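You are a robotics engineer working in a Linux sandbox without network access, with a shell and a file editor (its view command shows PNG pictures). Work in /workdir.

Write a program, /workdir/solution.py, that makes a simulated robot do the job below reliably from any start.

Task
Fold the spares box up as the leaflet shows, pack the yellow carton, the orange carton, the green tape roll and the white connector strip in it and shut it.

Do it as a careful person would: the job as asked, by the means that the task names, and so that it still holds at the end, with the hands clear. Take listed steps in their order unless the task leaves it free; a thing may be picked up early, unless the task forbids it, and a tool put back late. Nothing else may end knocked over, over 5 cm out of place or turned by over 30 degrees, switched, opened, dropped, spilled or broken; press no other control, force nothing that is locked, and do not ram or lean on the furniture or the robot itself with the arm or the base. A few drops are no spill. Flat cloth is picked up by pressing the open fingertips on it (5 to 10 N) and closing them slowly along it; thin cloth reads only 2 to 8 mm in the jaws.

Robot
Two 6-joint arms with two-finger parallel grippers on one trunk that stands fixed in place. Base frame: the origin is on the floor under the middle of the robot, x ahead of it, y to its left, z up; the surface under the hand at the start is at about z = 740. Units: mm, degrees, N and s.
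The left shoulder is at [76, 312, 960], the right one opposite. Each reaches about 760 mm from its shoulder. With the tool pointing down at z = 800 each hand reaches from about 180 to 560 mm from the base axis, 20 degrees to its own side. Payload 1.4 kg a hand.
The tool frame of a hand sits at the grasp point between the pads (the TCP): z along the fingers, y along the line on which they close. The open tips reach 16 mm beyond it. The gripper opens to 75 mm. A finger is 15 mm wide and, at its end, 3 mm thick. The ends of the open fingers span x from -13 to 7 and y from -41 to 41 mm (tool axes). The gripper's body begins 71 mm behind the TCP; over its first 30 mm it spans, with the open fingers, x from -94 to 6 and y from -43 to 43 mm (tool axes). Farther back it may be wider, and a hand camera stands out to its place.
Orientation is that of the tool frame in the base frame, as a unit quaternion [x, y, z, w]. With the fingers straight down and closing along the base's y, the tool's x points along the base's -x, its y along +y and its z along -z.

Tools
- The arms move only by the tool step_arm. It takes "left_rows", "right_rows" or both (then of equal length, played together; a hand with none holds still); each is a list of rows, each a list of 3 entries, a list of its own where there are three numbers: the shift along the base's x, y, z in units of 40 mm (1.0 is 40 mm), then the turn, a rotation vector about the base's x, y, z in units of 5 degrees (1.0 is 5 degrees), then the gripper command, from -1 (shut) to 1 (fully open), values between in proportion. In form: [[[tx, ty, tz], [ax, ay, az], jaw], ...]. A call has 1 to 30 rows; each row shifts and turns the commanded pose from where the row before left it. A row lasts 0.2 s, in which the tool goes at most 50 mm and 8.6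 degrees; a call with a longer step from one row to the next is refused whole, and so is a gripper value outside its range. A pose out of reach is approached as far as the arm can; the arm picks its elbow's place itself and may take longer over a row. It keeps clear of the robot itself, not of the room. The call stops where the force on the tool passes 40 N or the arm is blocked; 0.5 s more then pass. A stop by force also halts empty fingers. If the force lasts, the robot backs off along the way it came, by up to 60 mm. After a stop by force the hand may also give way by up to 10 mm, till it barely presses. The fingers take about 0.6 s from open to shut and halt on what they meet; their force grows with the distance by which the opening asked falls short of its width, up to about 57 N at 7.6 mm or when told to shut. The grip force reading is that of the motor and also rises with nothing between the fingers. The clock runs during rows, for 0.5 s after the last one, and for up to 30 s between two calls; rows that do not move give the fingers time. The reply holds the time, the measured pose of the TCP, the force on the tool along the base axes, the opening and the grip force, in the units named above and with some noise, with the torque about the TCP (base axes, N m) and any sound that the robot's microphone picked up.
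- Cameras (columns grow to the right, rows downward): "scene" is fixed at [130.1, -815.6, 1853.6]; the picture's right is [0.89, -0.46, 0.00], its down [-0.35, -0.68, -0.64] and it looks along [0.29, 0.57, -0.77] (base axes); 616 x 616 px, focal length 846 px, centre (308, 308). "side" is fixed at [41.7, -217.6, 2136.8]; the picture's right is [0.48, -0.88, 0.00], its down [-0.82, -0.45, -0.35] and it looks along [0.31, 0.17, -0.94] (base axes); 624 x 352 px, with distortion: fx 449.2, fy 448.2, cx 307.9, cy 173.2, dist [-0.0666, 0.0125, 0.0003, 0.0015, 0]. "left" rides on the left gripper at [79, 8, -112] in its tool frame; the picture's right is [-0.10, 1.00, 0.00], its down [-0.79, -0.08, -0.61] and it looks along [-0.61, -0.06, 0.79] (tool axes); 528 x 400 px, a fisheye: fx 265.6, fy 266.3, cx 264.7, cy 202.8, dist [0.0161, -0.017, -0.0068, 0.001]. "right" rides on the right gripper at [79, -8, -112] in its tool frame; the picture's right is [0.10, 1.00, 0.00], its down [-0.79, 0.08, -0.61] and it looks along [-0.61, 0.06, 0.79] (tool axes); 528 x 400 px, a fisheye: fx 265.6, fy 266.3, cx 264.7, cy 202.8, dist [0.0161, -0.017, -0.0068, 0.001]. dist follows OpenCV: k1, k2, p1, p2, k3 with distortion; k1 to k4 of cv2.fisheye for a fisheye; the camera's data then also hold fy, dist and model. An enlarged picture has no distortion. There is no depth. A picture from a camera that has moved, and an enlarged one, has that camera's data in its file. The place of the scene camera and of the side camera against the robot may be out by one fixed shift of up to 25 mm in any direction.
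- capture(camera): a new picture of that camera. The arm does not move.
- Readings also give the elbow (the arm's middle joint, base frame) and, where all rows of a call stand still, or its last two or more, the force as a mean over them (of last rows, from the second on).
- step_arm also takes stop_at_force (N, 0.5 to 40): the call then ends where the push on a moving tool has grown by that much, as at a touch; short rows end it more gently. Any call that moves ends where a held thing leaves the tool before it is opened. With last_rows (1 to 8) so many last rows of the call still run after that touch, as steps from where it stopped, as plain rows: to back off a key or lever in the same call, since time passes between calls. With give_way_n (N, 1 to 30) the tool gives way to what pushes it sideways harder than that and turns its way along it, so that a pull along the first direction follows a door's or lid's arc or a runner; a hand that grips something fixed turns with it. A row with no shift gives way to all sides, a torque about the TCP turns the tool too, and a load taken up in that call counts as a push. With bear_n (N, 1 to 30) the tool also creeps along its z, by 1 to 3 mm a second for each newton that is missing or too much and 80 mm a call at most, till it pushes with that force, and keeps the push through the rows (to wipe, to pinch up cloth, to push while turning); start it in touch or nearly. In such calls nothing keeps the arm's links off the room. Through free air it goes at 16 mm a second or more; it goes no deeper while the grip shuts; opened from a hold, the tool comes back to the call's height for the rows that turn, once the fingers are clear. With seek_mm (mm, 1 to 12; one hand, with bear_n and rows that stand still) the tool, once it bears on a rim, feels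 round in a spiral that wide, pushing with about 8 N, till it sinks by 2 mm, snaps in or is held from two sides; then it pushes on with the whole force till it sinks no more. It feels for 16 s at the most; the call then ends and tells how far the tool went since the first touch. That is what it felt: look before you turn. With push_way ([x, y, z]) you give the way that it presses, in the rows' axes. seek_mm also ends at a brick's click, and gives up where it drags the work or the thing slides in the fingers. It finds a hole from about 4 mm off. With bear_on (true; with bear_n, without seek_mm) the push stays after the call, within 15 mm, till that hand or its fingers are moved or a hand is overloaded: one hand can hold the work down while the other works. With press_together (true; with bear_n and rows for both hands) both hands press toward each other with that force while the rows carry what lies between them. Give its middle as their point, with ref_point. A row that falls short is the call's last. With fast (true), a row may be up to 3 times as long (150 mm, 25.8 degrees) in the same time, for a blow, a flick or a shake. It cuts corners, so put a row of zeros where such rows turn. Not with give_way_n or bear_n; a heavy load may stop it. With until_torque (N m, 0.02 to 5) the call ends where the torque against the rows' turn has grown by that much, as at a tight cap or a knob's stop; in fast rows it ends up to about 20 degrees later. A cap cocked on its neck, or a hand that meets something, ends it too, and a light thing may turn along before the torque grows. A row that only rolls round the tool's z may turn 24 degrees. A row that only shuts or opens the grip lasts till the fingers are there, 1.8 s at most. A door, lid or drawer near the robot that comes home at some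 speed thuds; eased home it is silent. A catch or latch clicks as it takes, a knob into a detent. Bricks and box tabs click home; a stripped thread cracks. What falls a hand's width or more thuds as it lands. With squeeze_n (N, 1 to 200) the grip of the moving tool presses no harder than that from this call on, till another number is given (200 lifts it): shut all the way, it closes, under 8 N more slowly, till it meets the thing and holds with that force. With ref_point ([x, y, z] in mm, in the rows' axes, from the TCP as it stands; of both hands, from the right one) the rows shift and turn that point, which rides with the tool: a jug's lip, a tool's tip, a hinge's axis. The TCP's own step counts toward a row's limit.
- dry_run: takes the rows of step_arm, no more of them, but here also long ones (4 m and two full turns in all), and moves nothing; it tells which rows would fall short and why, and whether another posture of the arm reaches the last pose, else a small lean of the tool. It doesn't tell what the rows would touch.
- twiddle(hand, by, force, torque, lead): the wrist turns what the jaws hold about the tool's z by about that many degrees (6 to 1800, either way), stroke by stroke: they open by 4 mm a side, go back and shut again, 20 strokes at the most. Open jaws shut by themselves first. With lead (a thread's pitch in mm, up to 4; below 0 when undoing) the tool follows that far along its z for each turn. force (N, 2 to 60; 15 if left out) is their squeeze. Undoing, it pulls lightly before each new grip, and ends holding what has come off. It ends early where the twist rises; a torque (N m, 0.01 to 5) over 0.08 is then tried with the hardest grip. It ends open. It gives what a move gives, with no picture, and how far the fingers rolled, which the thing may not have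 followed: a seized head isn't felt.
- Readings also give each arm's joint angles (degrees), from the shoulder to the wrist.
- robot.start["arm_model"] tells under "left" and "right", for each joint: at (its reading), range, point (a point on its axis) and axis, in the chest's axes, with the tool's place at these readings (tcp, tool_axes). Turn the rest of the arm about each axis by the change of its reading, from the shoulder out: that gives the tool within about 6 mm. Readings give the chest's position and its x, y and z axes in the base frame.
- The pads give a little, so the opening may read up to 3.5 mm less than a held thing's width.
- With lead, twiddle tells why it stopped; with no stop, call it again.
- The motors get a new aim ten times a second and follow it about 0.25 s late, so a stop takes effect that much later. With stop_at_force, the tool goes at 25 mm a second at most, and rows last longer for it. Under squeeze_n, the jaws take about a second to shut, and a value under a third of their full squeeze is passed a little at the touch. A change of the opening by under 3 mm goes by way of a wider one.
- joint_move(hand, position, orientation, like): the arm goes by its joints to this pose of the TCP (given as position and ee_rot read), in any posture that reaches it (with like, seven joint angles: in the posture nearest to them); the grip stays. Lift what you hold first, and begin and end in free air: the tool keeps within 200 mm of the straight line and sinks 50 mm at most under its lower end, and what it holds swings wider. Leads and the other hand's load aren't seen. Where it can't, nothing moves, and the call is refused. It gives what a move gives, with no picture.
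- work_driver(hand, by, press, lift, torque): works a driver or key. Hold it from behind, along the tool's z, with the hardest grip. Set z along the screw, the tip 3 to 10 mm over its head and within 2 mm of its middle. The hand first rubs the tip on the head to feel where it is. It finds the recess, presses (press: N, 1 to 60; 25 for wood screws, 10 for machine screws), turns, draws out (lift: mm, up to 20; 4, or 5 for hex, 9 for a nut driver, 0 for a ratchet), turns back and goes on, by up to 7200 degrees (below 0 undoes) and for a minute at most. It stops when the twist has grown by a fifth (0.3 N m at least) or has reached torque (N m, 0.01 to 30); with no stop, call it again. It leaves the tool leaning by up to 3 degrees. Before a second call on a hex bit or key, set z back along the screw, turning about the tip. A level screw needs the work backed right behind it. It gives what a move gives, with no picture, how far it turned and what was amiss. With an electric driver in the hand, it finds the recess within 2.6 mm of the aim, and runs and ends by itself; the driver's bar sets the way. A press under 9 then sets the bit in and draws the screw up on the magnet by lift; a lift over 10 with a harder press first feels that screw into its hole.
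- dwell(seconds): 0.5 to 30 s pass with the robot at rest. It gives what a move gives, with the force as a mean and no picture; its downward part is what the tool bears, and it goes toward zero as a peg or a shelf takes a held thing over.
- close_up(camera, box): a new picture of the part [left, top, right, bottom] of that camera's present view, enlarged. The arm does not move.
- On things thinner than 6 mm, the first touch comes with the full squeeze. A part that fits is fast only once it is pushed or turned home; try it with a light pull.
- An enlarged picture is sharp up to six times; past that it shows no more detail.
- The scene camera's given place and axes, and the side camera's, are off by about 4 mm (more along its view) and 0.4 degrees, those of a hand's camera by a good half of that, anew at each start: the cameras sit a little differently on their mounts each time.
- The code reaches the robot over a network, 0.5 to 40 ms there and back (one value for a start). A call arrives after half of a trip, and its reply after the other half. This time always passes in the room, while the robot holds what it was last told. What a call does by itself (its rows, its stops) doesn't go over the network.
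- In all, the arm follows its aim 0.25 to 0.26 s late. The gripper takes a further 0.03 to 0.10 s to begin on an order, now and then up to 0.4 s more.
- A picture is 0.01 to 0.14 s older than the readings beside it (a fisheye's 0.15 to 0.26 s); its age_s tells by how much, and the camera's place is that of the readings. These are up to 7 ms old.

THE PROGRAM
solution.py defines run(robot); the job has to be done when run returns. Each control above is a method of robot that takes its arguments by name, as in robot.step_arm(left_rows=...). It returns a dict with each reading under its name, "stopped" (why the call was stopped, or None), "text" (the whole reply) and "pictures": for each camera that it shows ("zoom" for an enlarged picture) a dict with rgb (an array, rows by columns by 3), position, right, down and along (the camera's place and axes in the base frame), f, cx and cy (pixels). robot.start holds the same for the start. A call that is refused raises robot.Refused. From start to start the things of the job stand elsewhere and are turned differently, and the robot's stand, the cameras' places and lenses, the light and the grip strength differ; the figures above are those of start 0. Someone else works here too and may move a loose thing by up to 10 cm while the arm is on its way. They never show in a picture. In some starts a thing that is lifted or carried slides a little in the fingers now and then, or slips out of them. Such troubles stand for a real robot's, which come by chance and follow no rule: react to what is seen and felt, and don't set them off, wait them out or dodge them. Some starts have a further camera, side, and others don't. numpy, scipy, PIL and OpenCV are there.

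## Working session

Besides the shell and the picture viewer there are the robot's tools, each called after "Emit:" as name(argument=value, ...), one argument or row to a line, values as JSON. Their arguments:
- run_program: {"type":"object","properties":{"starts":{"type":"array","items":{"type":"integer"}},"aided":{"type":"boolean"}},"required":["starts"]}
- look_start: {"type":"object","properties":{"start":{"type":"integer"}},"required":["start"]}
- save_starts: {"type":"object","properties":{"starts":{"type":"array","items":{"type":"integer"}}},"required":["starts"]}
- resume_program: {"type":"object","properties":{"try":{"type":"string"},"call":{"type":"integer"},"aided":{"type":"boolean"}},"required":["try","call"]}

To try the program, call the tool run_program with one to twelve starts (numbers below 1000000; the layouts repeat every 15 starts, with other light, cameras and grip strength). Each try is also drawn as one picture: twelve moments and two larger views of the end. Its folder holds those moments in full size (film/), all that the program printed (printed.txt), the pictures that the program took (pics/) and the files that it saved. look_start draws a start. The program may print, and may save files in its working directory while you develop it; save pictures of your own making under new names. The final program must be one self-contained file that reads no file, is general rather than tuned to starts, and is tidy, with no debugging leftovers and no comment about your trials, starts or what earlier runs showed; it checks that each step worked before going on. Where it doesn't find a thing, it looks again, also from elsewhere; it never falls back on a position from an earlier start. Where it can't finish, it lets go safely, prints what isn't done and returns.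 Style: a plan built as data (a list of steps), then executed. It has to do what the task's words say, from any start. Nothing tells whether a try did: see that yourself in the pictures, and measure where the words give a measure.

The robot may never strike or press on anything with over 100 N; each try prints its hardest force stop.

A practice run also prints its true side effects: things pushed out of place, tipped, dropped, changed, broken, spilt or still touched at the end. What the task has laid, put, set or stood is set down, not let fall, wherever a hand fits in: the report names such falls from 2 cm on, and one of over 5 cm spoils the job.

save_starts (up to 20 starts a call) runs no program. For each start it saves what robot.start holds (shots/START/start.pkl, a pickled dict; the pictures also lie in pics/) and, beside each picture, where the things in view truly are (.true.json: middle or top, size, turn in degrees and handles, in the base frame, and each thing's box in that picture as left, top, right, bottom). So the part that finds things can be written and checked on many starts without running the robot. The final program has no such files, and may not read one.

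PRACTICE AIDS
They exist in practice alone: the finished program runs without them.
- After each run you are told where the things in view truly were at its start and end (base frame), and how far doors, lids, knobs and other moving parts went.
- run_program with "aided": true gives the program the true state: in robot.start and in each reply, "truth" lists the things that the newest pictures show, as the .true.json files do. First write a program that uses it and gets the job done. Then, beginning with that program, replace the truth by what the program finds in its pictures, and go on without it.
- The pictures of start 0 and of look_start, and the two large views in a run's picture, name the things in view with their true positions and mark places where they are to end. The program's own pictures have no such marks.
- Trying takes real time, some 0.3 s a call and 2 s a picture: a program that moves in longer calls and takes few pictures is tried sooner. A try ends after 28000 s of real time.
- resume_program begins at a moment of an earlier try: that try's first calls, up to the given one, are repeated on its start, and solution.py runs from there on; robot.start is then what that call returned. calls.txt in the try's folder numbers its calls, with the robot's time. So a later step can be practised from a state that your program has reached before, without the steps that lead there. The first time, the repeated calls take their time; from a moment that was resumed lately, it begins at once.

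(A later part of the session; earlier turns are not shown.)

```bash
cd /workdir/src && cat 70_folds.py
```

```text
# ---------------------------------------------------------------- ways to fold

SIDES = ['left side', 'right side']
EARS = ['left front ear', 'right front ear', 'left back ear', 'right back ear']
WINGS = ['left lid wing', 'right lid wing']
FRONT = ['front wall', 'wall top', 'inner wall', *EARS[:2]]
LID = ['back wall', 'lid', 'lid flap', *WINGS]
SIZE = {'left side': 48, 'right side': 48, 'left lid wing': 40.5, 'right lid wing': 40.5,
        'lid flap': 39, 'inner wall': 45.3, 'front wall': 56}
PRESS = 19
CREEP = 12  # seconds for which a fold is held so that it sets
TOP = 135


def springs_back_to(angle):
    return 0.62 * angle - 4


class Site:
    """Frame on the table under a crease: x outward across it, y along it, z up."""

    def __init__(self, name, facing, along=0, lean=0):
        panel = PANELS[name]
        self.axes = rz(atan(*panel.outward[::-1]))
        self.origin = np.array([*panel.crease, 0]) + self.axes[:, 1] * along
        self.facing, self.lean = facing, lean

    def pose(self, out, up, tilt, gap, shift=0, press=0, at=0):
        """The hand with its jaws across the crease and its top leaning outward by tilt.

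        The point (out, up) lies on the line of the fingertips, shift outward of their middle;
        the hand presses down on the point of that line that lies at outward of their middle.
        """
        rot = self.axes @ ry(tilt) @ rx(self.lean) @ rz(-90 * self.facing) @ DOWN
        tip = self.origin + self.axes @ [out, 0, up] - rot[:, 1] * self.facing * shift
        return Pose(tip, rot, gap, -press * UP, np.array([0, at * self.facing, 0.0]))

    def pinning(self, pin, roll, gap, press=PRESS, up=2):
        """The inner fingertip stands so far inside the crease and the hand rolls inward on it."""
        return self.pose(-pin, up, -roll, gap, -gap / 2, press, -gap / 2)

    def swung(self, pose, angle):
        """The pose folded up about the crease."""
        rot, pivot = turn(-self.axes[:, 1] * angle), self.origin + UP * CARD / 2
        return pose._replace(tip=pivot + rot @ (pose.tip - pivot), rot=rot @ pose.rot)


def lift_edge(site, size, angle, roll):
    """Pinch a low panel between its edge and its crease and roll it up.

    The outer fingertip stays on the table until the inner one has slid to the crease.
    """
    span = size * cos(angle)

    def beyond(out, up, tilt, gap=JAW_OPEN, press=0):
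        return site.pose(span + out, up, tilt, gap, gap / 2, press)

    clear = 5 + angle / 10
    gaps = np.arange(span + 3, JAW_OPEN - 2.5, 3.2)[::-1]
    slide = [beyond(np.interp(gap, (62 - angle / 2, JAW_OPEN), (-4, clear)), -1, atan(CARD, gap),
                    gap, 13) for gap in gaps]
    pinch = [beyond(-4, -1, tilt, span + 1, press) for tilt, press in ((3, 15), (2, 17), (0.5, PRESS))]
    pinch += [site.pinning(0, part, span - 2, PRESS * min(1, 1.4 - part / 80))
              for part in (2, 5, 8, *range(12, roll, 5), roll)]
    opening = [site.pinning(0, min(roll, part), gap, 6) for part, gap in
               zip(np.linspace(roll, 36, 5), np.linspace(span - 2, size + 14, 5))]
    return [Leg([beyond(clear, 16 + size * sin(angle), 4), beyond(clear, 4, 4)], {}, SETTLE),
            Leg([beyond(clear, -1, 3.5), beyond(clear, -1, 2.5, press=13)] + slide,
                {'speed': 12, **FULL}),
            Leg([pose._replace(gap=span - 12) for pose in pinch], {'squeeze_n': 16}, CREEP / 2),
            Leg(opening + [site.pinning(1, min(roll, 36), size + 14, 0, 8), site.pinning(22, min(roll, 36) * 0.8, size + 14, 0, 45)])]


def face_grip(site, size, angle, tilt):
    """Legs that take a raised panel flat between the pads, and the poses of that grip."""
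    depth = min((size * sin(angle) - 2 - 13 * sin(abs(site.lean))) / cos(tilt), size - 15)
    skew = depth * cos(angle + tilt) / sin(angle + tilt)
    clear = np.interp(angle, (15, 60), (5, 18))

    def at(fold, lean, gap, deeper=0, shift=0, press=0):
        return site.pose(size * cos(fold) - (depth + deeper) * sin(lean),
                         size * sin(fold) + CARD / 2 - (depth + deeper) * cos(lean),
                         lean, gap, shift, press)

    def gripping(fold, gap=0, press=0, drawn=False):
        return at(fold, 90 - fold, gap, -depth - 14 if drawn else 0, 0, press)

    wide = skew + clear + 18
    shut = [at(angle, tilt, gap, 1, max(skew / 2, gap / 2 - clear * gap / wide))
            for gap in [*np.linspace(wide, 0, 6), 0, 0]]
    return [Leg([at(angle, tilt, wide, deeper, wide / 2 - clear) for deeper in (-depth - 16, -depth - 6)],
                {}, SETTLE),
            Leg(shut + [gripping(90 - tilt)], {'speed': 40, **FULL})], gripping


def bend_over(site, size, angle, tilt, roll):
    """Grip a raised panel and bend it past upright."""
    legs, gripping = face_grip(site, size, angle, tilt)
    rest = max(angle, springs_back_to(90 + roll)) + 8
    return legs + [
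        Leg([gripping(fold, press=5) for fold in np.linspace(90 - tilt, 90 + roll, 10)[1:]],
            {'speed': 40}, CREEP),
        Leg([gripping(fold, press=2) for fold in np.linspace(90 + roll, rest, 6)]
            + [gripping(rest, gap) for gap in (5, 10, 20, 40)] + [gripping(rest, 40, drawn=True)])]


def press_over(site, size, angle, fold, slope):
    """Lay a steep panel over with a face of the shut fingers that flattens to the slope on the way.

    At first the face slides up along the panel's edge, so that friction helps to raise it.
    """
    upright, corner = (np.interp(abs(site.facing), (1, 1.5, 2), values) for values in ((82, 53, 45), (3, 8, 10)))
    rest = springs_back_to(fold) + 12

    def at(bend, beside=0, above=0):
        face = np.interp(bend, (105, 140), (60, slope))
        slant, reach = min(face, 180 - bend), np.interp(bend, (50, 100), (27, 15))
        return site.pose(size * cos(bend) + reach * cos(slant) + corner + beside,
                         size * sin(bend) - reach * sin(slant) + CARD + above, face - upright, 0)

    def pushing(bend):
        way = site.axes @ [-sin(min(bend, 147)), 0, cos(min(bend, 147))]
        return at(bend)._replace(force=way * np.interp(bend, (min(angle, 85), 100, 130), (0, 3.5, 6)))

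    return [Leg([at(angle, 8, above) for above in (45, 12)], {'speed': 70}, SETTLE),
            Leg([at(angle, 8)] + [pushing(bend) for bend in np.linspace(angle, fold, 12)],
                {'speed': 30, **FULL}, CREEP),
            Leg([at(*values) for values in np.linspace((fold, 0, 0), (rest, 0, 8), 5)] + [at(rest, 5, 40)],
                {'speed': 60})]


def raise_ways(belief, name, fold):
    """Ways to bring a side, wing, flap or wall further toward the given fold."""
    size, angle, ways = SIZE[name], belief.angle(name), []
    spread = 18 if 'wing' in name or 'wall' in name else 45
    carried = [other for other in PANELS if _hangs_on(other, name)]

    def offer(reached, cost, legs, held=False):
        if springs_back_to(reached) > angle + 4 or reached >= fold:
            ways.append(Way(3 * min(reached, fold) - cost - abs(along) / 10, legs, carried,
                            {name: springs_back_to(reached)}, held=held))

    for facing, along in itertools.product((1, -1), (0, spread, -spread)):
        for roll in (26, 32, 40, 48, 56) if angle < 45 else ():
            offer(angle + roll, 0, lift_edge(Site(name, facing, along), size, max(angle, 0), roll))
        tilts = {min(limit, max(0, slope - angle)) for slope in (52, 65, 85) for limit in (8, 50)}
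        rolls = {min(roll, fold - 90) for roll in (5, 25, 45, 62)}
        for lean in (0, 22, -22) if fold > 90 else ():
            site = Site(name, facing, along, lean)
            for tilt, roll in itertools.product(tilts, rolls):
                if angle < 50 and angle + tilt > 51 and size * sin(angle) > 8 + abs(lean) / 3:
                    offer(90 + roll, (abs(lean) - tilt) / 2, bend_over(site, size, angle, tilt, roll))
    for facing, along, lean, slope in itertools.product((2, 1.5, -1.5, 1, -1), (0, spread, -spread), (0, 22, -22),
                                                        (30, 42) if angle > 46 else ()):
        site = Site(name, facing, along, lean)
        offer(fold, abs(lean) + slope - 30, press_over(site, size, angle, fold, slope), True)
    return ways


def ear_ways(belief, name):
    """Ways to take an ear between the pads and turn it about its crease."""
    panel, ways = PANELS[name], []
    side, angle = panel.parent, belief.angle(name)
    upward = np.array([np.sign(panel.crease[0]), 0, 0])
    outward = np.array([*panel.outward, 0.0])

    def at(fold, lean, gap, height=24, skew=0):
        angles = belief.angles
        angles[[NUMBER[side], NUMBER[name]]] = lean, fold
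        rots, shifts = panel_frames((0, 0, 0), angles)
        rot, shift = rots[NUMBER[name]], shifts[NUMBER[name]] - TABLE * UP
        point = (np.array([PANELS[side].crease[0], panel.crease[1], 0]) + upward * height
                 + outward * (32 + 8 * facing))
        axes = np.array([outward * facing, np.cross(outward * facing, upward), -upward]).T
        return Pose(rot @ point + shift, rot @ turn(crease_axis(panel) * skew) @ axes, gap)

    rest = springs_back_to(TOP)
    for facing, skew, lean in itertools.product((1, -1), (0, 25), (82, 92)):
        first = angle + skew
        shut = [at(angle + skew * part, lean, 40 * (1 - part), 24, skew * (1 - part))
                for part in (0.25, 0.5, 0.75, 1, 1, 1)]
        ways.append(Way(-skew / 5 - lean / 2, [
            Leg([at(angle, lean, 40, height, skew) for height in (62, 24)], {'speed': 60}),
            Leg(shut + [at(fold, 88, 0) for fold in np.linspace(first, (first + TOP) / 2, 6)], FULL),
            Leg([at(fold, 88, 0) for fold in np.linspace((first + TOP) / 2, TOP + 4, 6)], {}, CREEP),
            Leg([at(fold, 88, 0) for fold in np.linspace(TOP, rest + 12, 5)]
                + [at(rest + 5, 86, gap) for gap in (8, 16, 30, 40)] + [at(rest + 5, lean, 40, 66)])],
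            [name, side], {name: rest}, {side: belief.angle(side)}, True))
    return ways


def front_wall_ways(belief, name):
    """Ways to grip the inner wall and swing the front wall up by it."""
    start, angle, ways = belief.angle(name), belief.bend('inner wall'), []
    for facing, tilt, bend in itertools.product((1, -1), (50, 40, 30), (40, 25, 10)):
        wall = Site(name, facing)
        legs, gripping = face_grip(Site('inner wall', facing), SIZE['inner wall'], angle, tilt)
        legs = [leg._replace(poses=[wall.swung(pose, start) for pose in leg.poses]) for leg in legs]
        ways.append(Way(tilt + bend / 2, legs + [
            Leg([wall.swung(gripping(inner)._replace(force=-3 * wall.axes[:, 0] - UP), fold)
                 for fold, inner in np.linspace((start, 90 - tilt), (92, bend), 12)], {'most': 8}, CREEP),
            Leg([wall.swung(gripping(inner), fold) for fold, inner in np.linspace((92, bend), (58, 32), 5)]
                + [wall.swung(gripping(32, *values), 58) for values in ((5,), (15,), (40,), (40, 0, True))])],
            FRONT, {name: 52, 'inner wall': 30}, held=True))
    return ways


def wall_top_ways(belief, name):
    """Ways to break the wall top's first crease while the pads hold its second one flat."""
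    wall, ways = belief.angle('front wall'), []
    for facing, roll in itertools.product((1, -1), (55, 48, 40)):
        site = Site('front wall', facing, 18 * facing)

        def at(fold, roll, gap, shift=0, radius=46, above=0, press=0):
            return site.pose(radius * cos(fold) - above * sin(roll),
                             radius * sin(fold) + CARD / 2 + above * cos(roll), -roll, gap, shift, press)

        grip = [at(wall + (78 - wall) * part, -12, 50 * (1 - part), -14 * (1 - part))
                for part in (0, 0.2, 0.4, 0.6, 0.8, 1, 1, 1)]
        bend = [at(fold, part, 0, 0, 47.5, press=3)
                for fold, part in zip(np.linspace(78, 60, 10), np.linspace(-12, roll, 10))]
        back = [at(60, part, 0, 0, 48) for part in np.linspace(roll, 24, 4)]
        ways.append(Way(roll, [
            Leg([at(wall, -5, 50, -14, above=72), at(wall, -5, 50, -14, above=62)], {}, SETTLE),
            Leg(grip, {'speed': 50, **FULL}),
            Leg(bend[:5], {'most': 14}),
            Leg(bend[5:], {'most': 14}, CREEP),
            Leg(back + [at(60, 24, gap, 0, 48, above) for gap, above in ((6, 0), (16, 3), (40, 12), (40, 66))])],
            FRONT, {name: 24}, {'front wall': wall, 'wall top': 37}, True))
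    return ways


def inner_wall_ways(belief, name):
    """Ways to press the inner wall down over the ears, pinch it upright and push its tabs home.

    The pinch leans inward, which lifts the tabs as they slide over the base. For the last push
    the hand leans along the wall, so that the edge of its body bears on the wall top.
    """
    wall, start, ways = belief.angle(name), belief.bend('inner wall'), []
    for facing, lean in itertools.product((1, -1), (8, 18, 0)):
        site = Site(name, facing, 55 * facing)

        def at(out, up, gap=68, press=0, tilt=lean):
            return site.pose(out, up, tilt, gap, -gap / 2, press, -gap / 2)

        def on_face(fold, bend, above=0):
            out, up = (48.5 * f(fold) + 7 * f(fold + 0.7 * bend) + 36 * f(fold + bend)
                       + (CARD / 2 + above) * f(fold + bend - 90) for f in (cos, sin))
            return at(out, up + CARD / 2)

        def astride(aside, up, press):
            pose = Site(name, facing, 55 * facing, aside * facing).pose(-3.5, up, 0, 4, 0, press)
            return pose._replace(lever=PALM)

        push = [on_face(*angles) for angles in np.linspace((wall, start), (72, start + 8), 4)]
        over = [at(*values) for values in ((-23, 74, 68, 0), (-28, 68, 68, 1), (-31, 62, 68, 1), (-33, 56, 68, 2),
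                                           (-34, 50, 68, 2), (-34, 44, 62, 3), (-33, 38, 54, 3), (-32, 32, 44, 3),
                                           (-29, 26, 34, 3))]
        ways.append(Way(-abs(lean - 8), [
            Leg([on_face(wall, start, above) for above in (40, 12)], {'speed': 60}, SETTLE),
            Leg(push + [pose for pose in over if pose.tip[2] < push[-1].tip[2]],
                {'speed': 40, 'most': 8, **FULL}, within=14),
            Leg([at(-27, 20, 33, 3, -4), at(-23, 14, 32, 3, -13)]),
            Leg([at(out, 13, gap, 5, -13) for out, gap in ((-18, 24), (-13, 16), (-8, 8), (-8, 4), (-8, 4))],
                {'squeeze_n': 40}),
            Leg([astride(0, 12, 2)], {'squeeze_n': 9}),
            Leg([astride(15, 10, 0), astride(26, 13, 8), astride(26, 13, 17)]),
            Leg([astride(26, 13, 25)], {'jolts': 1}, 4),
            Leg([astride(20, 13, 0)] + [site.pose(-3.5, up, 0, gap) for up, gap in ((18, 16), (25, 40), (70, 40))],
                FULL)],
            FRONT + SIDES + ['base'], {name: 89.5, 'inner wall': 92},
            {'wall top': 87, **dict.fromkeys(SIDES + EARS[:2], 89)}, True))
    return ways


def wall_grips():
    """Pairs of legs with which the helping hand takes hold of a finished wall and leaves it."""
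    for facing, side in itertools.product((1, -1), (1, -1)):
        for site, out in ((Site('front wall', facing, 40 * side), -3.5),
                          (Site('right side' if side > 0 else 'left side', facing, -25 * side, 22 * side), 0)):
            def leg(*values):
                poses = [site.pose(out, 29, 0, gap, 0, press) for _, gap, press in values]
                return Leg([drawn_back(pose, drawn) for pose, (drawn, _, _) in zip(poses, values)],
                           {'speed': 60, **FULL}, 0, True)

            yield (leg((55, 34, 0), (0, 34, 0), (0, 18, 0), *[(0, 0, 0)] * 3, (0, 0, 6)),
                   leg((0, 0, 0), (0, 18, 0), (0, 34, 0), (55, 34, 0)))


def back_wall_ways(belief, name):
    """Ways to swing the lid up by a wing, so that its creases are broken and it stays off the table."""
    start, ways = (belief.angle('back wall'), belief.angle(name)), []
    for side, facing, lean, lift in itertools.product((1, -1), (1, -1), (48, 36, 12), (72, 62, 55)):
        if facing != side and lean > 12:
            continue
        angle, wing = belief.angle(WINGS[side > 0]), Site(WINGS[side > 0], facing, -10 * side, -lean * side)

        def at(fold, bend, gap=0, drawn=0):
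            pose = drawn_back(wing.pose(18 * cos(angle), 18 * sin(angle) + CARD / 2, 90 - angle, gap), drawn)
            return Site('back wall', 1).swung(Site('lid', 1).swung(pose, bend), fold)

        bent, rest = (lift - 26, 28), (springs_back_to(lift) - 12, 12)
        legs = [Leg([at(*start, 30, drawn) for drawn in (75, 55)], {}, SETTLE),
                Leg([at(*start, gap) for gap in (30, 20, 10, 0, 0, 0)], {'speed': 60, **FULL}),
                Leg([at(*angles) for angles in np.linspace(start, (lift, 0), 7)], {'most': 5}, CREEP),
                Leg([at(*angles) for angles in np.linspace((lift, 0), bent, 4)], {'most': 5}, CREEP / 2),
                Leg([at(*angles) for angles in np.linspace(bent, rest, 4)]
                    + [at(*rest, gap) for gap in (6, 18, 30)] + [at(*rest, 30, 70)], {'speed': 70})]
        ways += [Way(lift - lean / 5, [grip, *legs, leave], LID + FRONT + SIDES, {'back wall': 18, name: 8})
                 for grip, leave in wall_grips()]
    return ways


def lid_ways(belief, name):
    """Ways to push the lid over from behind while the helping hand holds the box and tucks the flap.

    The push begins at the lid's crease and only ever slides away from it, so that the back wall
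    is upright when the wings go in. The lower finger then backs the box up against the tuck.
    """
    wall, lid, ways = belief.angle('back wall'), belief.angle(name), []
    for facing, front_facing, tilt in itertools.product((1, -1), (1, -1), (54, 47, 40)):
        hinge, front = Site('back wall', facing), Site('front wall', front_facing)

        def at(fold, bend, reach, gap=0, above=0, press=0):
            above += (153 - reach) * math.tan(np.clip(98 - tilt - fold - bend, 0, 50) * RAD)
            out, up = (48.2 * f(fold) + reach * f(fold + bend) + (2 + above) * f(fold + bend - 90)
                       for f in (cos, sin))
            return hinge.pose(out, max(up + CARD / 2, 6), tilt, gap, -gap / 2, press, -gap / 2)

        def run(first, last, count):
            return [at(*values) for values in np.linspace(first, last, count)]

        def on_top(out, up, lean=32, gap=0, press=0):
            return front.pose(out, up, lean, gap, 0, press)

        def tuck(rise, flap):
            return front.pose(153.3 * cos(rise) + 26 * cos(flap - rise) - 161.6,
                              153.3 * sin(rise) - 26 * sin(flap - rise) + 49.6, 44 - rise, 40, 20, 0, 20)

        leaning = np.multiply((0.56, 0.44), 123 - tilt)
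        lifting = run((wall, lid, 125), (*leaning, 115), 5) if wall + lid < 108 - tilt else []
        under = at(wall, lid, 125, above=10) if lifting else at(*leaning, 18, above=8)
        wide, narrow = ((gap * cos(tilt) / cos(rise), gap) for rise, gap in ((28, 74), (0, 42 / sin(tilt))))
        ways.append(Way(tilt / 2, [
            Leg([on_top(-3.5, 100), on_top(-3.5, 60)], {}, SETTLE, True),
            Leg([on_top(-3.5, 53), on_top(-3.5, 52, press=12)], {'speed': 15}, 0, True),
            Leg([under._replace(tip=under.tip + step) for step in ((0, 50, 80), (0, 50, 0), 0)]),
            Leg(lifting + [at(*leaning, 18)], {'speed': 70}),
            Leg(run((*leaning, 18), (92, 28, 18), 6), {'speed': 30, 'most': 5}, CREEP),
            Leg(run((91, 36, 18, 10), (91, 48, 22, 40), 3), {'speed': 30, 'most': 5}, within=14),
            Leg(run((91, 52, 28, 50), (90, 62, *wide), 4), {'speed': 25, 'most': 6}, within=16),
            Leg([at(90, 62, *wide)]),
            Leg([on_top(-3.5, 52), on_top(-3.5, 62), on_top(50, 75), on_top(60, 130, 20, 40),
                 on_top(20, 165, 5, 40)], {}, 0, True, {'back wall': 89, 'lid': 62}),
            Leg([tuck(40, 50), tuck(33, 50)], {'speed': 50}, SETTLE, True),
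            Leg([tuck(*values) for values in ((28, 62), (27, 80), (26, 96), (24, 112), (21, 122), (15, 122),
                                              (9, 116))], {'speed': 30, 'most': 5}, 0, True),
            Leg([at(90, 81, *narrow), at(90, 82, *narrow, press=4)], {'speed': 40}),
            Leg([tuck(12, 60), on_top(-5, 90, 25, 40), on_top(-16, 90, -3, 22)], {'speed': 50}, 0, True),
            Leg([on_top(-16, 52, -3, 22), on_top(-16, 51, -3, 22, 5)], {'speed': 25}, 2 * CREEP, True),
            Leg([at(90, 88, *narrow), drawn_back(at(90, 88, *narrow), 70)], {'speed': 40}),
            Leg([on_top(-16, 52, -3, 22), on_top(-16, 110, -3, 22)], {'speed': 40}, 0, True)],
            LID + FRONT, {'back wall': 88, name: 93}, {'lid flap': 85, **dict.fromkeys(WINGS + EARS[2:], 90)}))
    return ways


def slide_ways(belief, goal):
    """Ways to slide the box to a place by a standing side."""
    start, ways = belief.place, []
    step = np.r_[(rz(-start[2]) @ (goal - start))[:2], goal[2] - start[2]]

    def along_the_way(pose, part=1.0):
        pose = placed(pose, step * part)
        return pose._replace(tip=pose.tip - TABLE * UP)

    for name, facing, along in itertools.product(('left side', 'right side'), (1, -1), (0, 35, -35)):
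        angle, site = belief.angle(name), Site(name, facing, along)
        for lean in (max(angle, 75), 90) if angle > 55 else ():
            def at(radius, gap):
                return site.pose(radius * cos(lean), radius * sin(lean) + 1.4, 90 - lean, gap)
            ways.append(Way(20 - abs(along) / 10 - abs(lean - angle) / 3, [
                Leg([at(64, 44), at(24, 44)], {'speed': 60}),
                Leg([at(24, gap) for gap in (30, 20, 10, 0, 0, 0)]
                    + [along_the_way(at(25, 0), part) for part in np.linspace(0, 1, 8)],
                    {'speed': 70, 'spin': 20, **FULL}),
                Leg([along_the_way(at(*values)) for values in ((25, 10), (25, 44), (64, 44))])],
                [name], moves={name: angle}))
    return ways
```

```bash
cd /workdir/src && cat 75_pack.py 45_table.py; cat ../dev/wrap.py
```

```text
# ---------------------------------------------------------------- carrying the spares

# The hand's turn against the spare, its lean about the line of the jaws, and how far short of the
# spare's middle it grips.
Grip = namedtuple('Grip', 'hand name turn lean short')
SQUEEZE = {'squeeze_n': 25}


def grip_width(grip):
    return SPARES[grip.name].size[grip.turn % 180 != 90]


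def grip_pose(grip, place, play, above=0):
    """The hand round a spare at the place, with so much play between them."""
    rot = rz(place[2] + grip.turn)
    tip = np.array([*place[:2], TABLE + 3.5 + 8 * sin(grip.lean) + above]) - grip.short * rot[:, 0]
    return Pose(tip, rot @ ry(-grip.lean) @ DOWN, np.clip(grip_width(grip) + play, 0, JAW_OPEN))


def sighting_pose(grip, place):
    """A pose near the grip from which the camera sees the whole spare."""
    pose = grip_pose(grip, place, JAW_OPEN)
    return pose._replace(tip=pose.tip - pose.rot @ (25, 0, 60))


def open_grips(cell, name, leans):
    """The grips that a hand can take on a loose spare, each after its merit."""
    place, frames, round_ = cell.loose[name], cell.belief.frames(), SPARES[name].round
    for hand, angle, lean, short in itertools.product(SIDE, range(0, 360, 30 if round_ else 90), leans, (0, 16)):
        grip = Grip(hand, name, angle, lean, short)
        if not short or lean > 40 and angle % 180 == 0 and not round_:
            sweep = cell.sweep(hand, [grip_pose(grip, place, 20), sighting_pose(grip, place)], frames, [name], 1)
            if sweep and cell.can_leave(hand, sighting_pose(grip, place)):
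                yield min(sweep[0], 15) - lean / 4 - grip_width(grip) / 4 - short / 4, grip


def places_in_box(cell, name):
    """Free places for a spare, clear of where the wings and the flap go in, each after its merit."""
    for place in itertools.product((-42, -21, 0, 21, 42), (-30, -20, 6, 34, 44), range(0, 360, 30)):
        rim = spare_rim(name, place)
        if abs(rim[:, 0]).max() < 73 and abs(rim[:, 1] - 7).max() < 62 and all(
                clearance(spare_balls(name, place), spare_balls(*other)) > 8 for other in cell.packed.items()):
            yield abs(place[0]) + abs(place[1] - 7) - np.ptp(rim[:, 1]) / 3, np.array(place)


def places_between_hands(cell, name):
    """Free places on the table that both hands reach, each after its merit."""
    others = {other: place for other, place in cell.loose.items() if other != name}
    for x, y in itertools.product(range(280, 561, 35), range(-210, 281, 35)):
        ball = np.array([[x, y, TABLE + 5, 35]])
        room = min(cell.room_round(ball, others), panel_clearance(cell.belief.frames(), ball).min(),
                   cell.table.margin(ball) - 20, 45)
        if room > 15 and length(cell.loose[name][:2] - (x, y)) > 30:
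            for angle in range(0, 360, 30):
                yield room / 2 - math.hypot(x - 60, abs(y) + 300) / 3, np.array([x, y, angle])


def best_carry(cell, into_box):
    """The best grip and goal for one of the loose spares, or None."""
    box, frames, options = cell.belief.place * into_box, cell.belief.frames(), []
    for name in cell.loose:
        goals = list((places_in_box if into_box else places_between_hands)(cell, name))
        grips = open_grips(cell, name, (0, 12, 24, 34) if into_box else (0, 15, 30, 40, 46))
        options += [(merit + worth, grip, goal) for merit, grip in grips for worth, goal in goals]
    for _, grip, goal in sorted(options, key=lambda option: -option[0]):
        poses = (placed(grip_pose(grip, goal, 14, above - TABLE), box) for above in (CARD, 70))
        sweep = cell.sweep(grip.hand, poses, frames, [grip.name], 6)
        others = {name: place for name, place in cell.spares(cell.belief.place).items() if name != grip.name}
        if sweep and cell.room_round(sweep[1], others) > 1:
            return grip, goal, into_box
    return None


def holds(arm, grip):
    return abs(arm.gap - grip_width(grip)) < 7


def pick_up(cell, grip):
    """Take a spare. False if it lies elsewhere by now or does not come into the grip."""
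    arm, place = cell.arms[grip.hand], cell.loose[grip.name]
    cell.arms[OTHER[grip.hand]].park()
    arm.travel(sighting_pose(grip, place))
    view = cell.picture(grip.hand)
    cell.belief.aim(view)
    cell.forget_spare(grip.name)
    cell.note_spares([view])
    shift = cell.loose.get(grip.name, place + 100) - place
    shift[2] = 0 if SPARES[grip.name].round else wrap(2 * shift[2]) / 2
    if length(shift) > 20:
        return False
    place = place + shift
    arm.work(drawn_back(grip_pose(grip, place, 20), 26))
    arm.settle()
    arm.work(grip_pose(grip, place, 20), speed=40)
    arm.work(*[grip_pose(grip, place, -JAW_OPEN)] * 5, **SQUEEZE)
    cell.handled.add(grip.name)
    taken = holds(arm, grip)
    pose = arm.goal if taken else grip_pose(grip, place, 20)
    arm.move(pose, drawn_back(pose, 40), speed=60)
    return taken and holds(arm, grip)


def set_down(cell, grip, goal, into_box):
    """Carry the held spare to a place in the box or on the table, and let go of it there."""
    arm = cell.arms[grip.hand]

    def at(play, above):
        return placed(grip_pose(grip, goal, play, above + CARD * into_box - TABLE), cell.belief.place * into_box)

    arm.travel(at(-JAW_OPEN, 67))
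    if into_box:
        cell.belief.expect_place(cell.belief.place, 8)
        if not cell.look(grip.hand):
            raise Failed('the box is not under the hand')
    arm.work(at(-JAW_OPEN, 26), speed=60)
    arm.settle()
    arm.work(at(-JAW_OPEN, -2), speed=30)
    cell.forget_spare(grip.name)
    arm.work(*[at(14, -1)] * 3, at(14, 67), speed=60)


def find_again(cell, hand, place):
    """Look for the spares that are not accounted for: round the place first, then everywhere."""
    def views():
        for roll in (0, 80, -80):
            point = np.array([*place[:2], TABLE])
            rot = rz(bearing(hand, point) + roll) @ DOWN
            with contextlib.suppress(Failed):
                pose = raised(hand, Pose(point - 45 * rot[:, 0], rot, JAW_OPEN), cell.safe_height())
                if cell.room_for(hand, pose) > 5:
                    cell.arms[hand].travel(pose)
                    yield cell.picture(hand)
        for user in (hand, OTHER[hand]):
            yield from cell.overview(user)

    for view in views():
        cell.belief.update(view)
        cell.note_spares([view])
        missing = [name for name in SPARES if name not in cell.spares(cell.belief.place)]
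        if not missing:
            return
    raise Failed(f'the {missing[0]} is not to be seen')


# ---------------------------------------------------------------- the table and the spares

CELL = 5
GRID = np.stack(np.meshgrid(np.arange(150, 901, CELL), np.arange(-750, 651, CELL), TABLE,
                            indexing='ij'), -1)[:, :, 0]

# The colour tests take the tones of a View; glare makes a colour lighter and paler.
Spare = namedtuple('Spare', 'size round coloured')
SPARES = {
    'yellow carton': Spare((52, 34, 19), False, lambda warm, blue, light:
                           (abs(warm - 0.33) < 0.19) & (blue - 0.5 * light.clip(0) < -0.5)),
    'orange carton': Spare((58, 30, 18), False, lambda warm, blue, light:
                           (abs(warm + 0.55 * light.clip(-0.1) - 0.92) < 0.26) & (blue < 0.5 * light)
                           & (3 * warm + blue > 0.9)),
    'green tape roll': Spare((47, 47, 19), True, lambda warm, blue, light:
                             (warm < 0.05) & (blue < -0.05) & (warm + blue - 0.3 * light.clip(0) < -0.27)),
    'white connector strip': Spare((60, 20, 17), False, lambda warm, blue, light:
                                   (abs(warm - 0.21) < 0.1) & (abs(blue - 0.08) < 0.12) & (light > -0.45))}


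def spare_rim(name, place, inset=0):
    """Points round the foot of a spare that lies at the place."""
    spare, angles = SPARES[name], np.arange(16) * np.pi / 8
    rim = np.c_[np.cos(angles), np.sin(angles), 0 * angles]
    if not spare.round:
        rim /= abs(rim).max(1)[:, None]
    return at_place(rim * (np.divide(spare.size, 2) - inset), place) + TABLE * UP


def spare_balls(name, place):
    radius = SPARES[name].size[2] / 2
    return np.c_[spare_rim(name, place, radius) + radius * UP, [radius] * 16]


def _overlap(view, blob, name, place):
    """How well the outline of a blob agrees with that of a spare at the place, from 0 to 1."""
    rim = spare_rim(name, place)
    hull = cv2.convexHull(view.project(np.vstack([rim, rim + SPARES[name].size[2] * UP])).astype('f4'))
    common = cv2.intersectConvexConvex(hull, blob)[0]
    return common / (cv2.contourArea(hull) + cv2.contourArea(blob) - common)


def _patches(view, name):
    """Outlines of the spare's colour, and of whatever lies on the mat and has much of that colour."""
    small = np.ones((3, 3), 'u1')
    mask = SPARES[name].coloured(view.warm, view.blue, view.light) & (view.light > -1) & (view.clear > 0)
    mask = cv2.morphologyEx(mask.astype('u1'), cv2.MORPH_OPEN, small)
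    parts, _ = ndimage.label(ndimage.binary_erosion(~view.mat, small))
    share = np.bincount(parts.ravel(), mask.ravel()) / np.bincount(parts.ravel()).clip(1)
    for image in (cv2.morphologyEx(mask, cv2.MORPH_CLOSE, small, iterations=2), (share > 0.2)[parts].astype('u1')):
        yield from cv2.findContours(image, cv2.RETR_EXTERNAL, cv2.CHAIN_APPROX_SIMPLE)[0]


def find_spare(view, name):
    """Each place at which the picture shows the spare, after how well it is seen there."""
    spare = SPARES[name]
    cells = view.project(GRID + spare.size[2] / 2 * UP)
    for contour in _patches(view, name):
        hull = cv2.convexHull(contour)
        if cv2.contourArea(hull) < 120:
            continue
        filled = cv2.fillPoly(np.zeros(view.mat.shape, 'u1'), [hull], 1)
        round_it = cv2.dilate(filled, np.ones((13, 13), 'u1')) > cv2.dilate(filled, np.ones((5, 5), 'u1'))
        covered = GRID[view.sample(filled, cells) > 0.5, :2].astype('f4')
        if (not 0.5 < len(covered) * CELL ** 2 / spare.size[0] / spare.size[1] < 3
                or (view.mat | view.card)[round_it].mean() < 0.6):
            continue
        middle, sides, angle = cv2.minAreaRect(covered)
        blob = cv2.convexHull((hull + [(-0.5, 0), (0.5, 0), (0, -0.5), (0, 0.5)]).reshape(-1, 2).astype('f4'))
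        start = np.array([*middle, angle + 90 * (sides[1] > sides[0])])
        fit = optimize.minimize(lambda place: -_overlap(view, blob, name, place), start, method='Nelder-Mead',
                                options={'initial_simplex': start + np.eye(4, 3) * (4, 4, 15),
                                         'xatol': 0.2, 'fatol': 0.002})
        if -fit.fun > 0.7:
            yield (-fit.fun - 0.7) * math.sqrt(cv2.contourArea(blob)), fit.x


class Table:
    """Where the table ends, and what stands on it apart from the things of the job."""

    LAYER = 10

    def __init__(self, views, rims):
        mats = [ndimage.binary_opening(view.mat, iterations=2).astype('f4') for view in views]
        free = np.array([sum(view.sample(mat, view.project(GRID + height * UP)) for view, mat in zip(views, mats))
                         > 0.5 for height in range(0, 301, self.LAYER)])
        own = np.zeros(GRID.shape[:2], 'u1')
        for rim in rims:
            cv2.fillPoly(own, [self._cells(rim)[:, ::-1].copy()], 1)
        parts, _ = ndimage.label(ndimage.binary_opening(free[0], iterations=2) | ndimage.binary_dilation(own))
        mat = free[0] & np.isin(parts, parts[own > 0])
        top = cv2.fillPoly(np.zeros_like(own), [cv2.convexHull(cv2.findNonZero(mat.astype('u1')))], 1)
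        self.depth = CELL * (ndimage.distance_transform_edt(top) - ndimage.distance_transform_edt(1 - top) - 2)
        free[0] |= (self.depth < 15) | ndimage.binary_dilation(own, iterations=3)
        free[0] = ~ndimage.binary_opening(~free[0])
        free = np.logical_or.accumulate(free)
        self.room = ndimage.distance_transform_edt(free, (self.LAYER, CELL, CELL)).clip(0, 255).astype('u1')

    @staticmethod
    def _cells(points):
        cells = np.rint((points[:, :2] - GRID[0, 0, :2]) / CELL).astype('i4')
        return np.clip(cells, 0, np.array(GRID.shape[:2], 'i4') - 1)

    def margin(self, points):
        """How far the points are inside the table's edge at least."""
        return self.depth[tuple(self._cells(points).T)].min(initial=999)

    def clearance(self, balls):
        layers = np.clip(np.rint((balls[:, 2] - TABLE) / self.LAYER).astype(int), 0, len(self.room) - 1)
        return (self.room[(layers, *self._cells(balls).T)] - balls[:, 3]).min() - 8
import sys,pickle,os,time,zlib
sys.path.insert(0,'/workdir/dev')
import main
from main import *
np.set_printoptions(precision=1,suppress=True,linewidth=200)
LASTV=[0]; LOG=[]; CK={}; TR={}; FRESH={}
short=lambda n:''.join(w[0] for w in n.split())
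def note(r):
    if 'truth' in r:
        FRESH.clear(); FRESH.update({t['name'].replace('spares box ',''):t for t in r['truth']}); TR.update(FRESH)
_call=Cell.call
def call(s,name,**k):
    F0=getattr(s,'F',None); r=_call(s,name,**k); s.n=getattr(s,'n',0)+1; note(r); s.last=r if name!='capture' and name!='close_up' else None; s.last and s.last.pop('pictures',0); s.F={h:np.array(r[h+'_force']) for h in SIDE} if 'left_force' in r else F0
    if name in('capture','close_up'): s.lastpic=r['pictures'].get(k['camera'])
    else:
        x=[l for l in r['text'].split('\n') if not l.startswith(('left_','right_','chest','time')) and 'joints allow' not in l and 'stops so far' not in l and 'stopped in' not in l]
        if x or r['stopped']: print('   !!',s.n,(r['stopped'] or '').replace('stopped in ','').replace(' hand)',')').split(';')[0].split('(the read')[0].replace('the force on the tool passed its limit at','force')[:70],x or '',*((F0[s.holder],s.F[s.holder]) if s.holder and r['stopped'] else ()))
    return r
Cell.call=call
def draw(rgb,B,v,S=1):
    im=cv2.resize(rgb[...,::-1],None,fx=S,fy=S,interpolation=cv2.INTER_CUBIC); B.aim(v); o=B.outline(v)
    if len(o.panel):
        f=v.edge_strength(o,1).max(1)>.09
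        for p,k in zip(o.pixels,f): cv2.circle(im,tuple(int(x) for x in ((p+.5)*S-.5)*16),20,(255,255,0) if k else (0,0,255),-1,cv2.LINE_AA,4)
    return im
_pic=Cell.picture
def picture(s,h):
    v=LASTV[0]=_pic(s,h); v.n=s.n; v.pic=s.lastpic; del s.lastpic
    if not MOCK: LOG.append(dict(n=s.n,pic=dict(v.pic,rgb=cv2.imencode('.png',v.pic['rgb'])[1]),hand=h,motors=v.motors,way=v.way,belief=pickle.dumps(s.belief),truth=dict(FRESH)))
    return v
Cell.picture=picture
_upd=Belief.update; MOCK=[]
def update(s,v,loose=()):
    if MOCK: return True
    ok=_upd(s,v,loose); LOG and LOG[-1].update(loose=loose)
    if hasattr(v,'n'):
        cv2.imwrite(f'v{v.n:04d}_{v.hand[0]}.jpg',draw(v.pic['rgb'],s,v)); s.sup=s.support(v).sum(1)
        if not ok: print('   NOFIT',v.n,s.sup)
    return ok
Belief.update=update
_shows=Belief.shows; _agr=Belief.agreement
Belief.shows=lambda s,*a:bool(MOCK) or _shows(s,*a)
Belief.agreement=lambda s,v:0 if MOCK else _agr(s,v)
def ckpt(c,tag=''):
    r=c.robot; c.robot=None; CK[c.n]=zlib.compress(pickle.dumps((c,TR)),1); c.robot=r; tag is None or (print('CK',c.n,tag) if not MOCK else print('|'+tag[5:]+'|',end=' '))
def unck(b): return pickle.loads(b if b[0]==128 else zlib.decompress(b))
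def begin(robot,run=None,n=None):
    if run:
        import glob; old=pickle.load(open(glob.glob(f'/workdir/runs/{run}*/ck.pkl')[0],'rb')); CK.update({k:v for k,v in old.items() if k<=n}); c,t=unck(old[n]); TR.update(t); c.robot=robot; c.belief.heeded=np.ones(15,bool); c.earlier=getattr(c,'earlier',None); c.letdowns=getattr(c,'letdowns',Counter()); c.handled=getattr(c,'handled',set(c.packed)); [setattr(a,'goal',a.goal._replace(lever=np.zeros(3))) for a in c.arms.values()]
    else: c=Cell(robot); c.n=0
    robot.cell=c; note(robot.start); return c
def end(): pickle.dump(CK,open('ck.pkl','wb')); pickle.dump(LOG,open('log.pkl','wb'))
def state(c,t='',names=None):
    B=c.belief; b=FRESH.get('spares box')
    print(c.n,t,'%d,%d,%d'%tuple(B.place.round()),'/%d,%d,%d t%d'%(*b['centre'][:2],b['yaw'],b['tilt']) if b else '',' '.join('%s=%d/%s'%(short(n),round(B.angle(n)),'%d'%round(FRESH[n]['now']) if n in FRESH else '?') for n in (names or PANELS) if names or abs(B.angle(n))>3 or abs(FRESH.get(n,{}).get('now',0))>3),getattr(B,'sup',''))
def shot(c,tag,P=None,rad=170,cam='scene'):
    if MOCK: return
    import mot
    if cam in SIDE:
        v=_pic(c,cam); del c.lastpic; c.belief.aim(v); q=v.project(P); k=rad*266/length(P-v.eye)
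        try: r=c.call('close_up',camera=cam,box=[int(x) for x in np.clip([q[0]-k,q[1]-k,q[0]+k,q[1]+k],0,[528,400]*2)]); cv2.imwrite(f'v{c.n:04d}_s{tag}.jpg',r['pictures']['zoom']['rgb'][...,::-1])
        except c.robot.Refused: print('no view',q)
        return
    p=c.fixed[cam]; P=np.r_[c.belief.place[:2],770] if P is None else P
    r=c.call('close_up',camera=cam,box=[int(x) for x in mot.zbox(p,P,rad)]); cv2.imwrite(f'v{c.n:04d}_s{tag}.jpg',r['pictures']['zoom']['rgb'][...,::-1])
def load(run):
    L=pickle.load(open(f'/workdir/runs/{run}/log.pkl','rb'))
    for l in L: l['pic']['rgb']=cv2.imdecode(l['pic']['rgb'],1)
    return L
VERB=[0]
_follow=Cell.follow
def follow(s,h,legs,place):
    out=[]
    def spy():
      for leg in legs:
        yield leg
        a=s.arms[OTHER[h] if leg.helping else h]; d=(a.pose().tip-a.goal.tip)@rz(place[2]); gf=s.last[a.hand+'_gripper_force'] if s.last else 0
        if VERB[0]>1 and not MOCK:
            seen={}
            for cam in VERB[1:] or ['scene']: shot(s,cam[:2],np.r_[place[:2],790]+rz(place[2])[:,1]*AT[0],VERB[0],cam); seen.update(FRESH)
            FRESH.update(seen)
        if leg.pause!=SETTLE and (VERB[0] or leg.pause): out.append('g%.0f%s%s'%(a.gap,'/%.0fN'%gf if VERB[0] else '','(%d,%d,%d)'%tuple(d.round())+('F%d,%d,%d'%tuple((a.goal.force@rz(place[2])).round()) if 'most' in leg.options else '') if VERB[0] else '')+''.join(' %s%.0f'%(short(n),FRESH[n]['now']) for n in getattr(s,'watch',[]) if n in FRESH)+(' T%d'%FRESH['spares box']['tilt'] if FRESH.get('spares box',{}).get('tilt',0)>2 else ''))
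    try: _follow(s,h,spy(),place)
    finally: MOCK or print(s.n,' ',h[0],' | '.join(out),end='\n' if VERB[0] else ' ')
Cell.follow=follow; AT=[0]
_co=Cell._carry_out
def co(s,ch,goal=None):
    s.watch=list(ch.way.folds); s.watch=LID[:3] if 'lid' in s.watch else FRONT+SIDES if len(s.watch)==2 and 'wall top' in ch.way.moves else FRONT[:3] if set(FRONT[:3])&set(s.watch) else s.watch
    print('[%s %s m%.0f%s]'%(ch.hand[0],short(next(iter(ch.way.folds))) if goal is None else 'slide %d,%d,%d'%tuple(goal),ch.way.merit,' held' if ch.hold else ''),end=' '); r=_co(s,ch,goal); MOCK or ckpt(s,None); return r
Cell._carry_out=co
_insp=Cell.inspect
def inspect(s,h):
    _insp(s,h)
    if not MOCK: state(s,'seen',getattr(s,'watch',0) or ['lid']); v=LASTV[0]; cv2.imwrite(f'v{v.n:04d}_{h[0]}.jpg',draw(v.pic['rgb'],s.belief,v))
Cell.inspect=inspect
_look=Cell.look
Cell.look=lambda s,*a,**k:bool(MOCK) or _look(s,*a,**k)
def fmt(p): return ','.join('%d'%x for x in np.round(p))
def tp(n): return fmt([*TR[n]['centre'][:2],TR[n]['yaw']])+' z%d t%d'%(TR[n]['centre'][2],TR[n].get('tilt',0)) if n in FRESH else '?'
_pu=main.pick_up
def pu(c,g):
    print('[%s pick %s t%d l%d s%d]'%(g.hand[0],g.name[:5],*g[2:]),end=' '); r=_pu(c,g); MOCK or print(c.n,r,'gap',c.arms[g.hand].gap,fmt(c.loose.get(g.name,[0]*3)),'/',tp(g.name),end=' '); return r
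main.pick_up=pu
_sd=main.set_down
def sd(c,g,goal,box):
    print('->','box' if box else 'table',fmt(goal),end=' '); _sd(c,g,goal,box)
    if MOCK: SIM[g.name]=(np.array(goal,float),box)
    else: print(c.n,fmt(c.belief.place*box+rz(c.belief.place[2]*box)@goal),'/',tp(g.name))
main.set_down=sd; SIM={}
_rec=main.recover
def rec(c):
    print('\nFAILED at',c.n,sys.exc_info()[1])
    if STOP or MOCK: raise StopIteration
    _rec(c)
main.recover=rec; STOP=[]
def quiet(robot,*a,**k):
    import contextlib,traceback
    with open('trace.txt','w') as f, contextlib.redirect_stdout(f):
        try: go(robot,*a,**{'verb':{i:[1] for i in range(20)},**k})
        except Exception: print('UNDONE crash',traceback.format_exc()[-600:].replace('\n','|'))
    T=open('trace.txt').read(); print(re.findall(r'CK \d+ step \d+',T)[-1:],*re.findall(r'(?:FAILED|UNDONE).*',T),sep='\n')
def go(robot,run=None,n=None,last=99,verb={},first=None):
    c=begin(robot,run,n); t=time.time()
    if not run: c.fixed={k:{a:b for a,b in v.items()} for k,v in robot.start['pictures'].items() if k in('scene','side')}; c.step=0
    if first is not None: c.step=first
    try:
        for k in range(c.step,min(last+1,len(PLAN))):
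            VERB[:]=verb.get(k,[0]); r=attempt(c,PLAN[k]); c.step=k+1
            if r: print('UNDONE',k,r); break
            if k==0 and not MOCK: state(c,'survey',['lid']); print({n[0]:fmt(p) for n,p in c.loose.items()})
            ckpt(c,'step %d'%k+(' %.0fs'%(time.time()-t) if MOCK else '')); t=time.time()
    except StopIteration: pass
    finally: end()
    return c
def sync(c,sp=1.5):
    if MOCK: return
    for n in list(PANELS)[1:]:
        if n in FRESH: c.belief._reset(6+NUMBER[n],FRESH[n]['now'],sp)
def cheat():
    def look(s,h,loose=(),astray=0):
        v=s.picture(h); sync(s); LOG and LOG[-1].update(all=dict(TR)); s.belief.update(v); LOG and LOG[-1].update(loose=loose); return True
    Cell.look=look
def why(c,hand,way,place):
    fr=panel_frames(place,c.belief.angles); out=[]; now={}
    for leg in way.legs:
        h=OTHER[hand] if leg.helping else hand
        for p in ([leg.poses[0]] if h not in now else [])+[leg.poses[-1]]:
            p=placed(p,place); q,m=inverse(h,p.tip,p.rot); b=now[h]=arm_balls(h,q,p.gap); body=b[b[:,3]>6]; o=np.array([n not in way.touches for n in PANELS])
            pc=np.where(o,panel_clearance(fr,b[b[:,2]>758]),99); lim=np.minimum(q-JOINT_LOW,JOINT_HIGH-q)
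            d={('q%d'%(lim.argmin()+1) if lim.min()==m else 'far'):m,'shelf':shelf_clearance(b),'obst':c.room_round(b,c.loose),'edge':c.table.margin(b[b[:,2]<749])-3,'table':(body[:,2]-body[:,3]).min()-740,short(list(PANELS)[pc.argmin()]):pc.min()}
            if len(now)>1: d['arms']=clearance(*now.values())
            k=min(d,key=d.get); out.append('%s:%s%d'%(h[0],k+'=',d[k]))
    return ' '.join(out)

EACH={}
_work=Arm.work
def work(a,*p,**k):
    try: _work(a,*p,**k)
    finally:
        c=a.cell
        if EACH and not MOCK and getattr(c,'watch',0):
            place=c.belief.place; gf=c.last[a.hand+'_gripper_force'] if c.last else 0; d=(a.pose().tip-a.goal.tip)@rz(place[2]); EACH['k']=EACH.get('k',0)+1
            if EACH['k']>0 and EACH['k']%EACH.get('every',1)==0:
                shot(c,'e',np.r_[place[:2],790]+rz(place[2])[:,1]*AT[0],110,EACH['cam'])
                g=(a.goal.tip+a.goal.rot@a.goal.lever-np.r_[place[:2],740])@rz(place[2])
                print(c.n,'@%s'%fmt(g[1:]),'g%.0f/%.0f'%(a.gap,gf),'d'+fmt(d),'F'+fmt(a.goal.force@rz(place[2])),' '.join('%s%.0f'%(short(n),FRESH[n]['now']) for n in c.watch if n in FRESH))
Arm.work=work

_rs=Arm.restart
def rs(a,gap):
    if hasattr(a,'aim') and not MOCK and a.cell.holder!=a.hand and abs(a.aim-a.motors).max()>2.5: print('      lag',a.hand[0],fmt(a.aim-a.motors),'mm',fmt(forward(a.hand,a.aim).tip-forward(a.hand,a.motors).tip),'q',fmt(a.motors),'g%.0f/%.0f'%(a.gap,gap))
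    _rs(a,gap)
Arm.restart=rs
```

```bash
cd /workdir/dev && cat ed.py tr.py; python3 tr.py 109:14 619 700 -v | cut -c1-220 | tail -60
```

```text
import re,glob
def _f(k): return glob.glob(f'/workdir/src/{k}*.py')[0] if k[0].isdigit() else f'/workdir/{k}'
def sub(k,old,new):
    f=_f(k); s=open(f).read(); assert s.count(old)==1,(k,s.count(old),old[:60]); open(f,'w').write(s.replace(old,new))
def span(s,name):
    m=list(re.finditer(rf'^( *)(?:@\w+\n *)?(?:def|class) {name}\b',s,re.M)); assert len(m)==1,(name,len(m)); m=m[0]; ind=len(m[1])
    e=re.compile(rf'\n\n+(?= {{0,{ind}}}\S)|\s*\Z').search(s,m.end()); return m.start(),e.start()
def put(k,name,text):
    """replace a def (text='' deletes it)"""
    f=_f(k); s=open(f).read(); a,b=span(s,name); t=text.strip('\n')
    open(f,'w').write(s[:a]+t+s[b:] if t else s[:a].rstrip('\n')+s[b:])
def after(k,name,text):
    f=_f(k); s=open(f).read(); a,b=span(s,name); t=text.strip('\n')
    open(f,'w').write(s[:b]+('\n\n' if t[0]==' ' else '\n\n\n')+t+s[b:])
def show(k,*names):
    s=open(_f(k)).read()
    for n in names: a,b=span(s,n); print(s[a:b]+'\n')

def cut(f,a,b,new):
    import glob; p=glob.glob(f'/workdir/src/{f}*')[0]; s=open(p).read(); i=s.index(a); j=s.index(b,i) if b else len(s); open(p,'w').write(s[:i]+new+s[j:])
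# tr.py run_glob [from [to]] [-v]: compact trace
import sys,glob,re
v='-v' in sys.argv; A=[a for a in sys.argv[1:] if a!='-v']; lo=int(A[1]) if len(A)>1 else 0; hi=int(A[2]) if len(A)>2 else 1e9
for d in sorted(glob.glob(f'/workdir/runs/{A[0].replace(":","_start")}'+('' if ':' in A[0] else '*'))):
    print('==',d.split('/')[-1]); n=0; out=''
    for l in open(d+'/trace.txt'):
        m=re.search(r'(?:^|\] |CK |at |!! )(\d+) ',l); n=int(m[1]) if m else n
        if not lo<=n<=hi: continue
        if v: out+=l; continue
        if l.strip().startswith('lag') or not l.strip(): continue
        l=re.sub(r'\d+   [lr] g.*','',l); l=re.sub(r'\[[\d. ]+\]','',l); l=re.sub(r'seen \S+ /\S+ t0','',l); l=re.sub(r'!! \d+ row \d+ ','!',l); l=re.sub(r' m\d+','',l) if 0 else l
        out+=re.sub(r'\s+',' ',l).replace(' held','H')+('\n' if l.startswith(('CK','FAIL')) else '')
    print(out)
== 109_start14
619 seen 377,-138,12 /374,-134,13 t0 bw=23/19 l=6/12 lf=58/59 [254.5 309.5]
CK 619 step 10
[l bw m27]    !! 662 row 4 (left): the held thing left the tool 
      lag l 1,4,-1,0,2,-2 mm -10,1,-32 q 35,44,118,-25,56,62 g55/52
      lag r 1,3,0,-3,-1,-1 mm 5,11,-15 q 2,39,96,52,55,-11 g40/40
669   l g0/45N(-1,-2,-5) l12 lf59 | g0/46N(-2,0,-2) l12 lf59 | g0/45N(-2,5,-4) bw38 l22 | g0/46N(-1,2,-2)F0,-3,0 bw91 l26 | g41/0N(-3,5,-1)F1,-5,-1 bw91 l34 | g74/0N(3,-3,4)F0,-4,-1 bw91 l55 lf58 | g74/0N(3,-3,4) bw91 l5
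674 seen 378,-143,9 /379,-147,11 t0 bw=52/? l=47/52 lf=56/27 [139.5 208.4]
[l bw m27] 697   l g0/44N(-2,-3,-4) l52 | g0/45N(-3,1,-2) bw50 l52 | g0/46N(0,0,-1) bw50 l52 | g0/46N(0,-1,-1)F0,0,0 bw80 l58 lf27

FAILED at 697 the card does not give way
```

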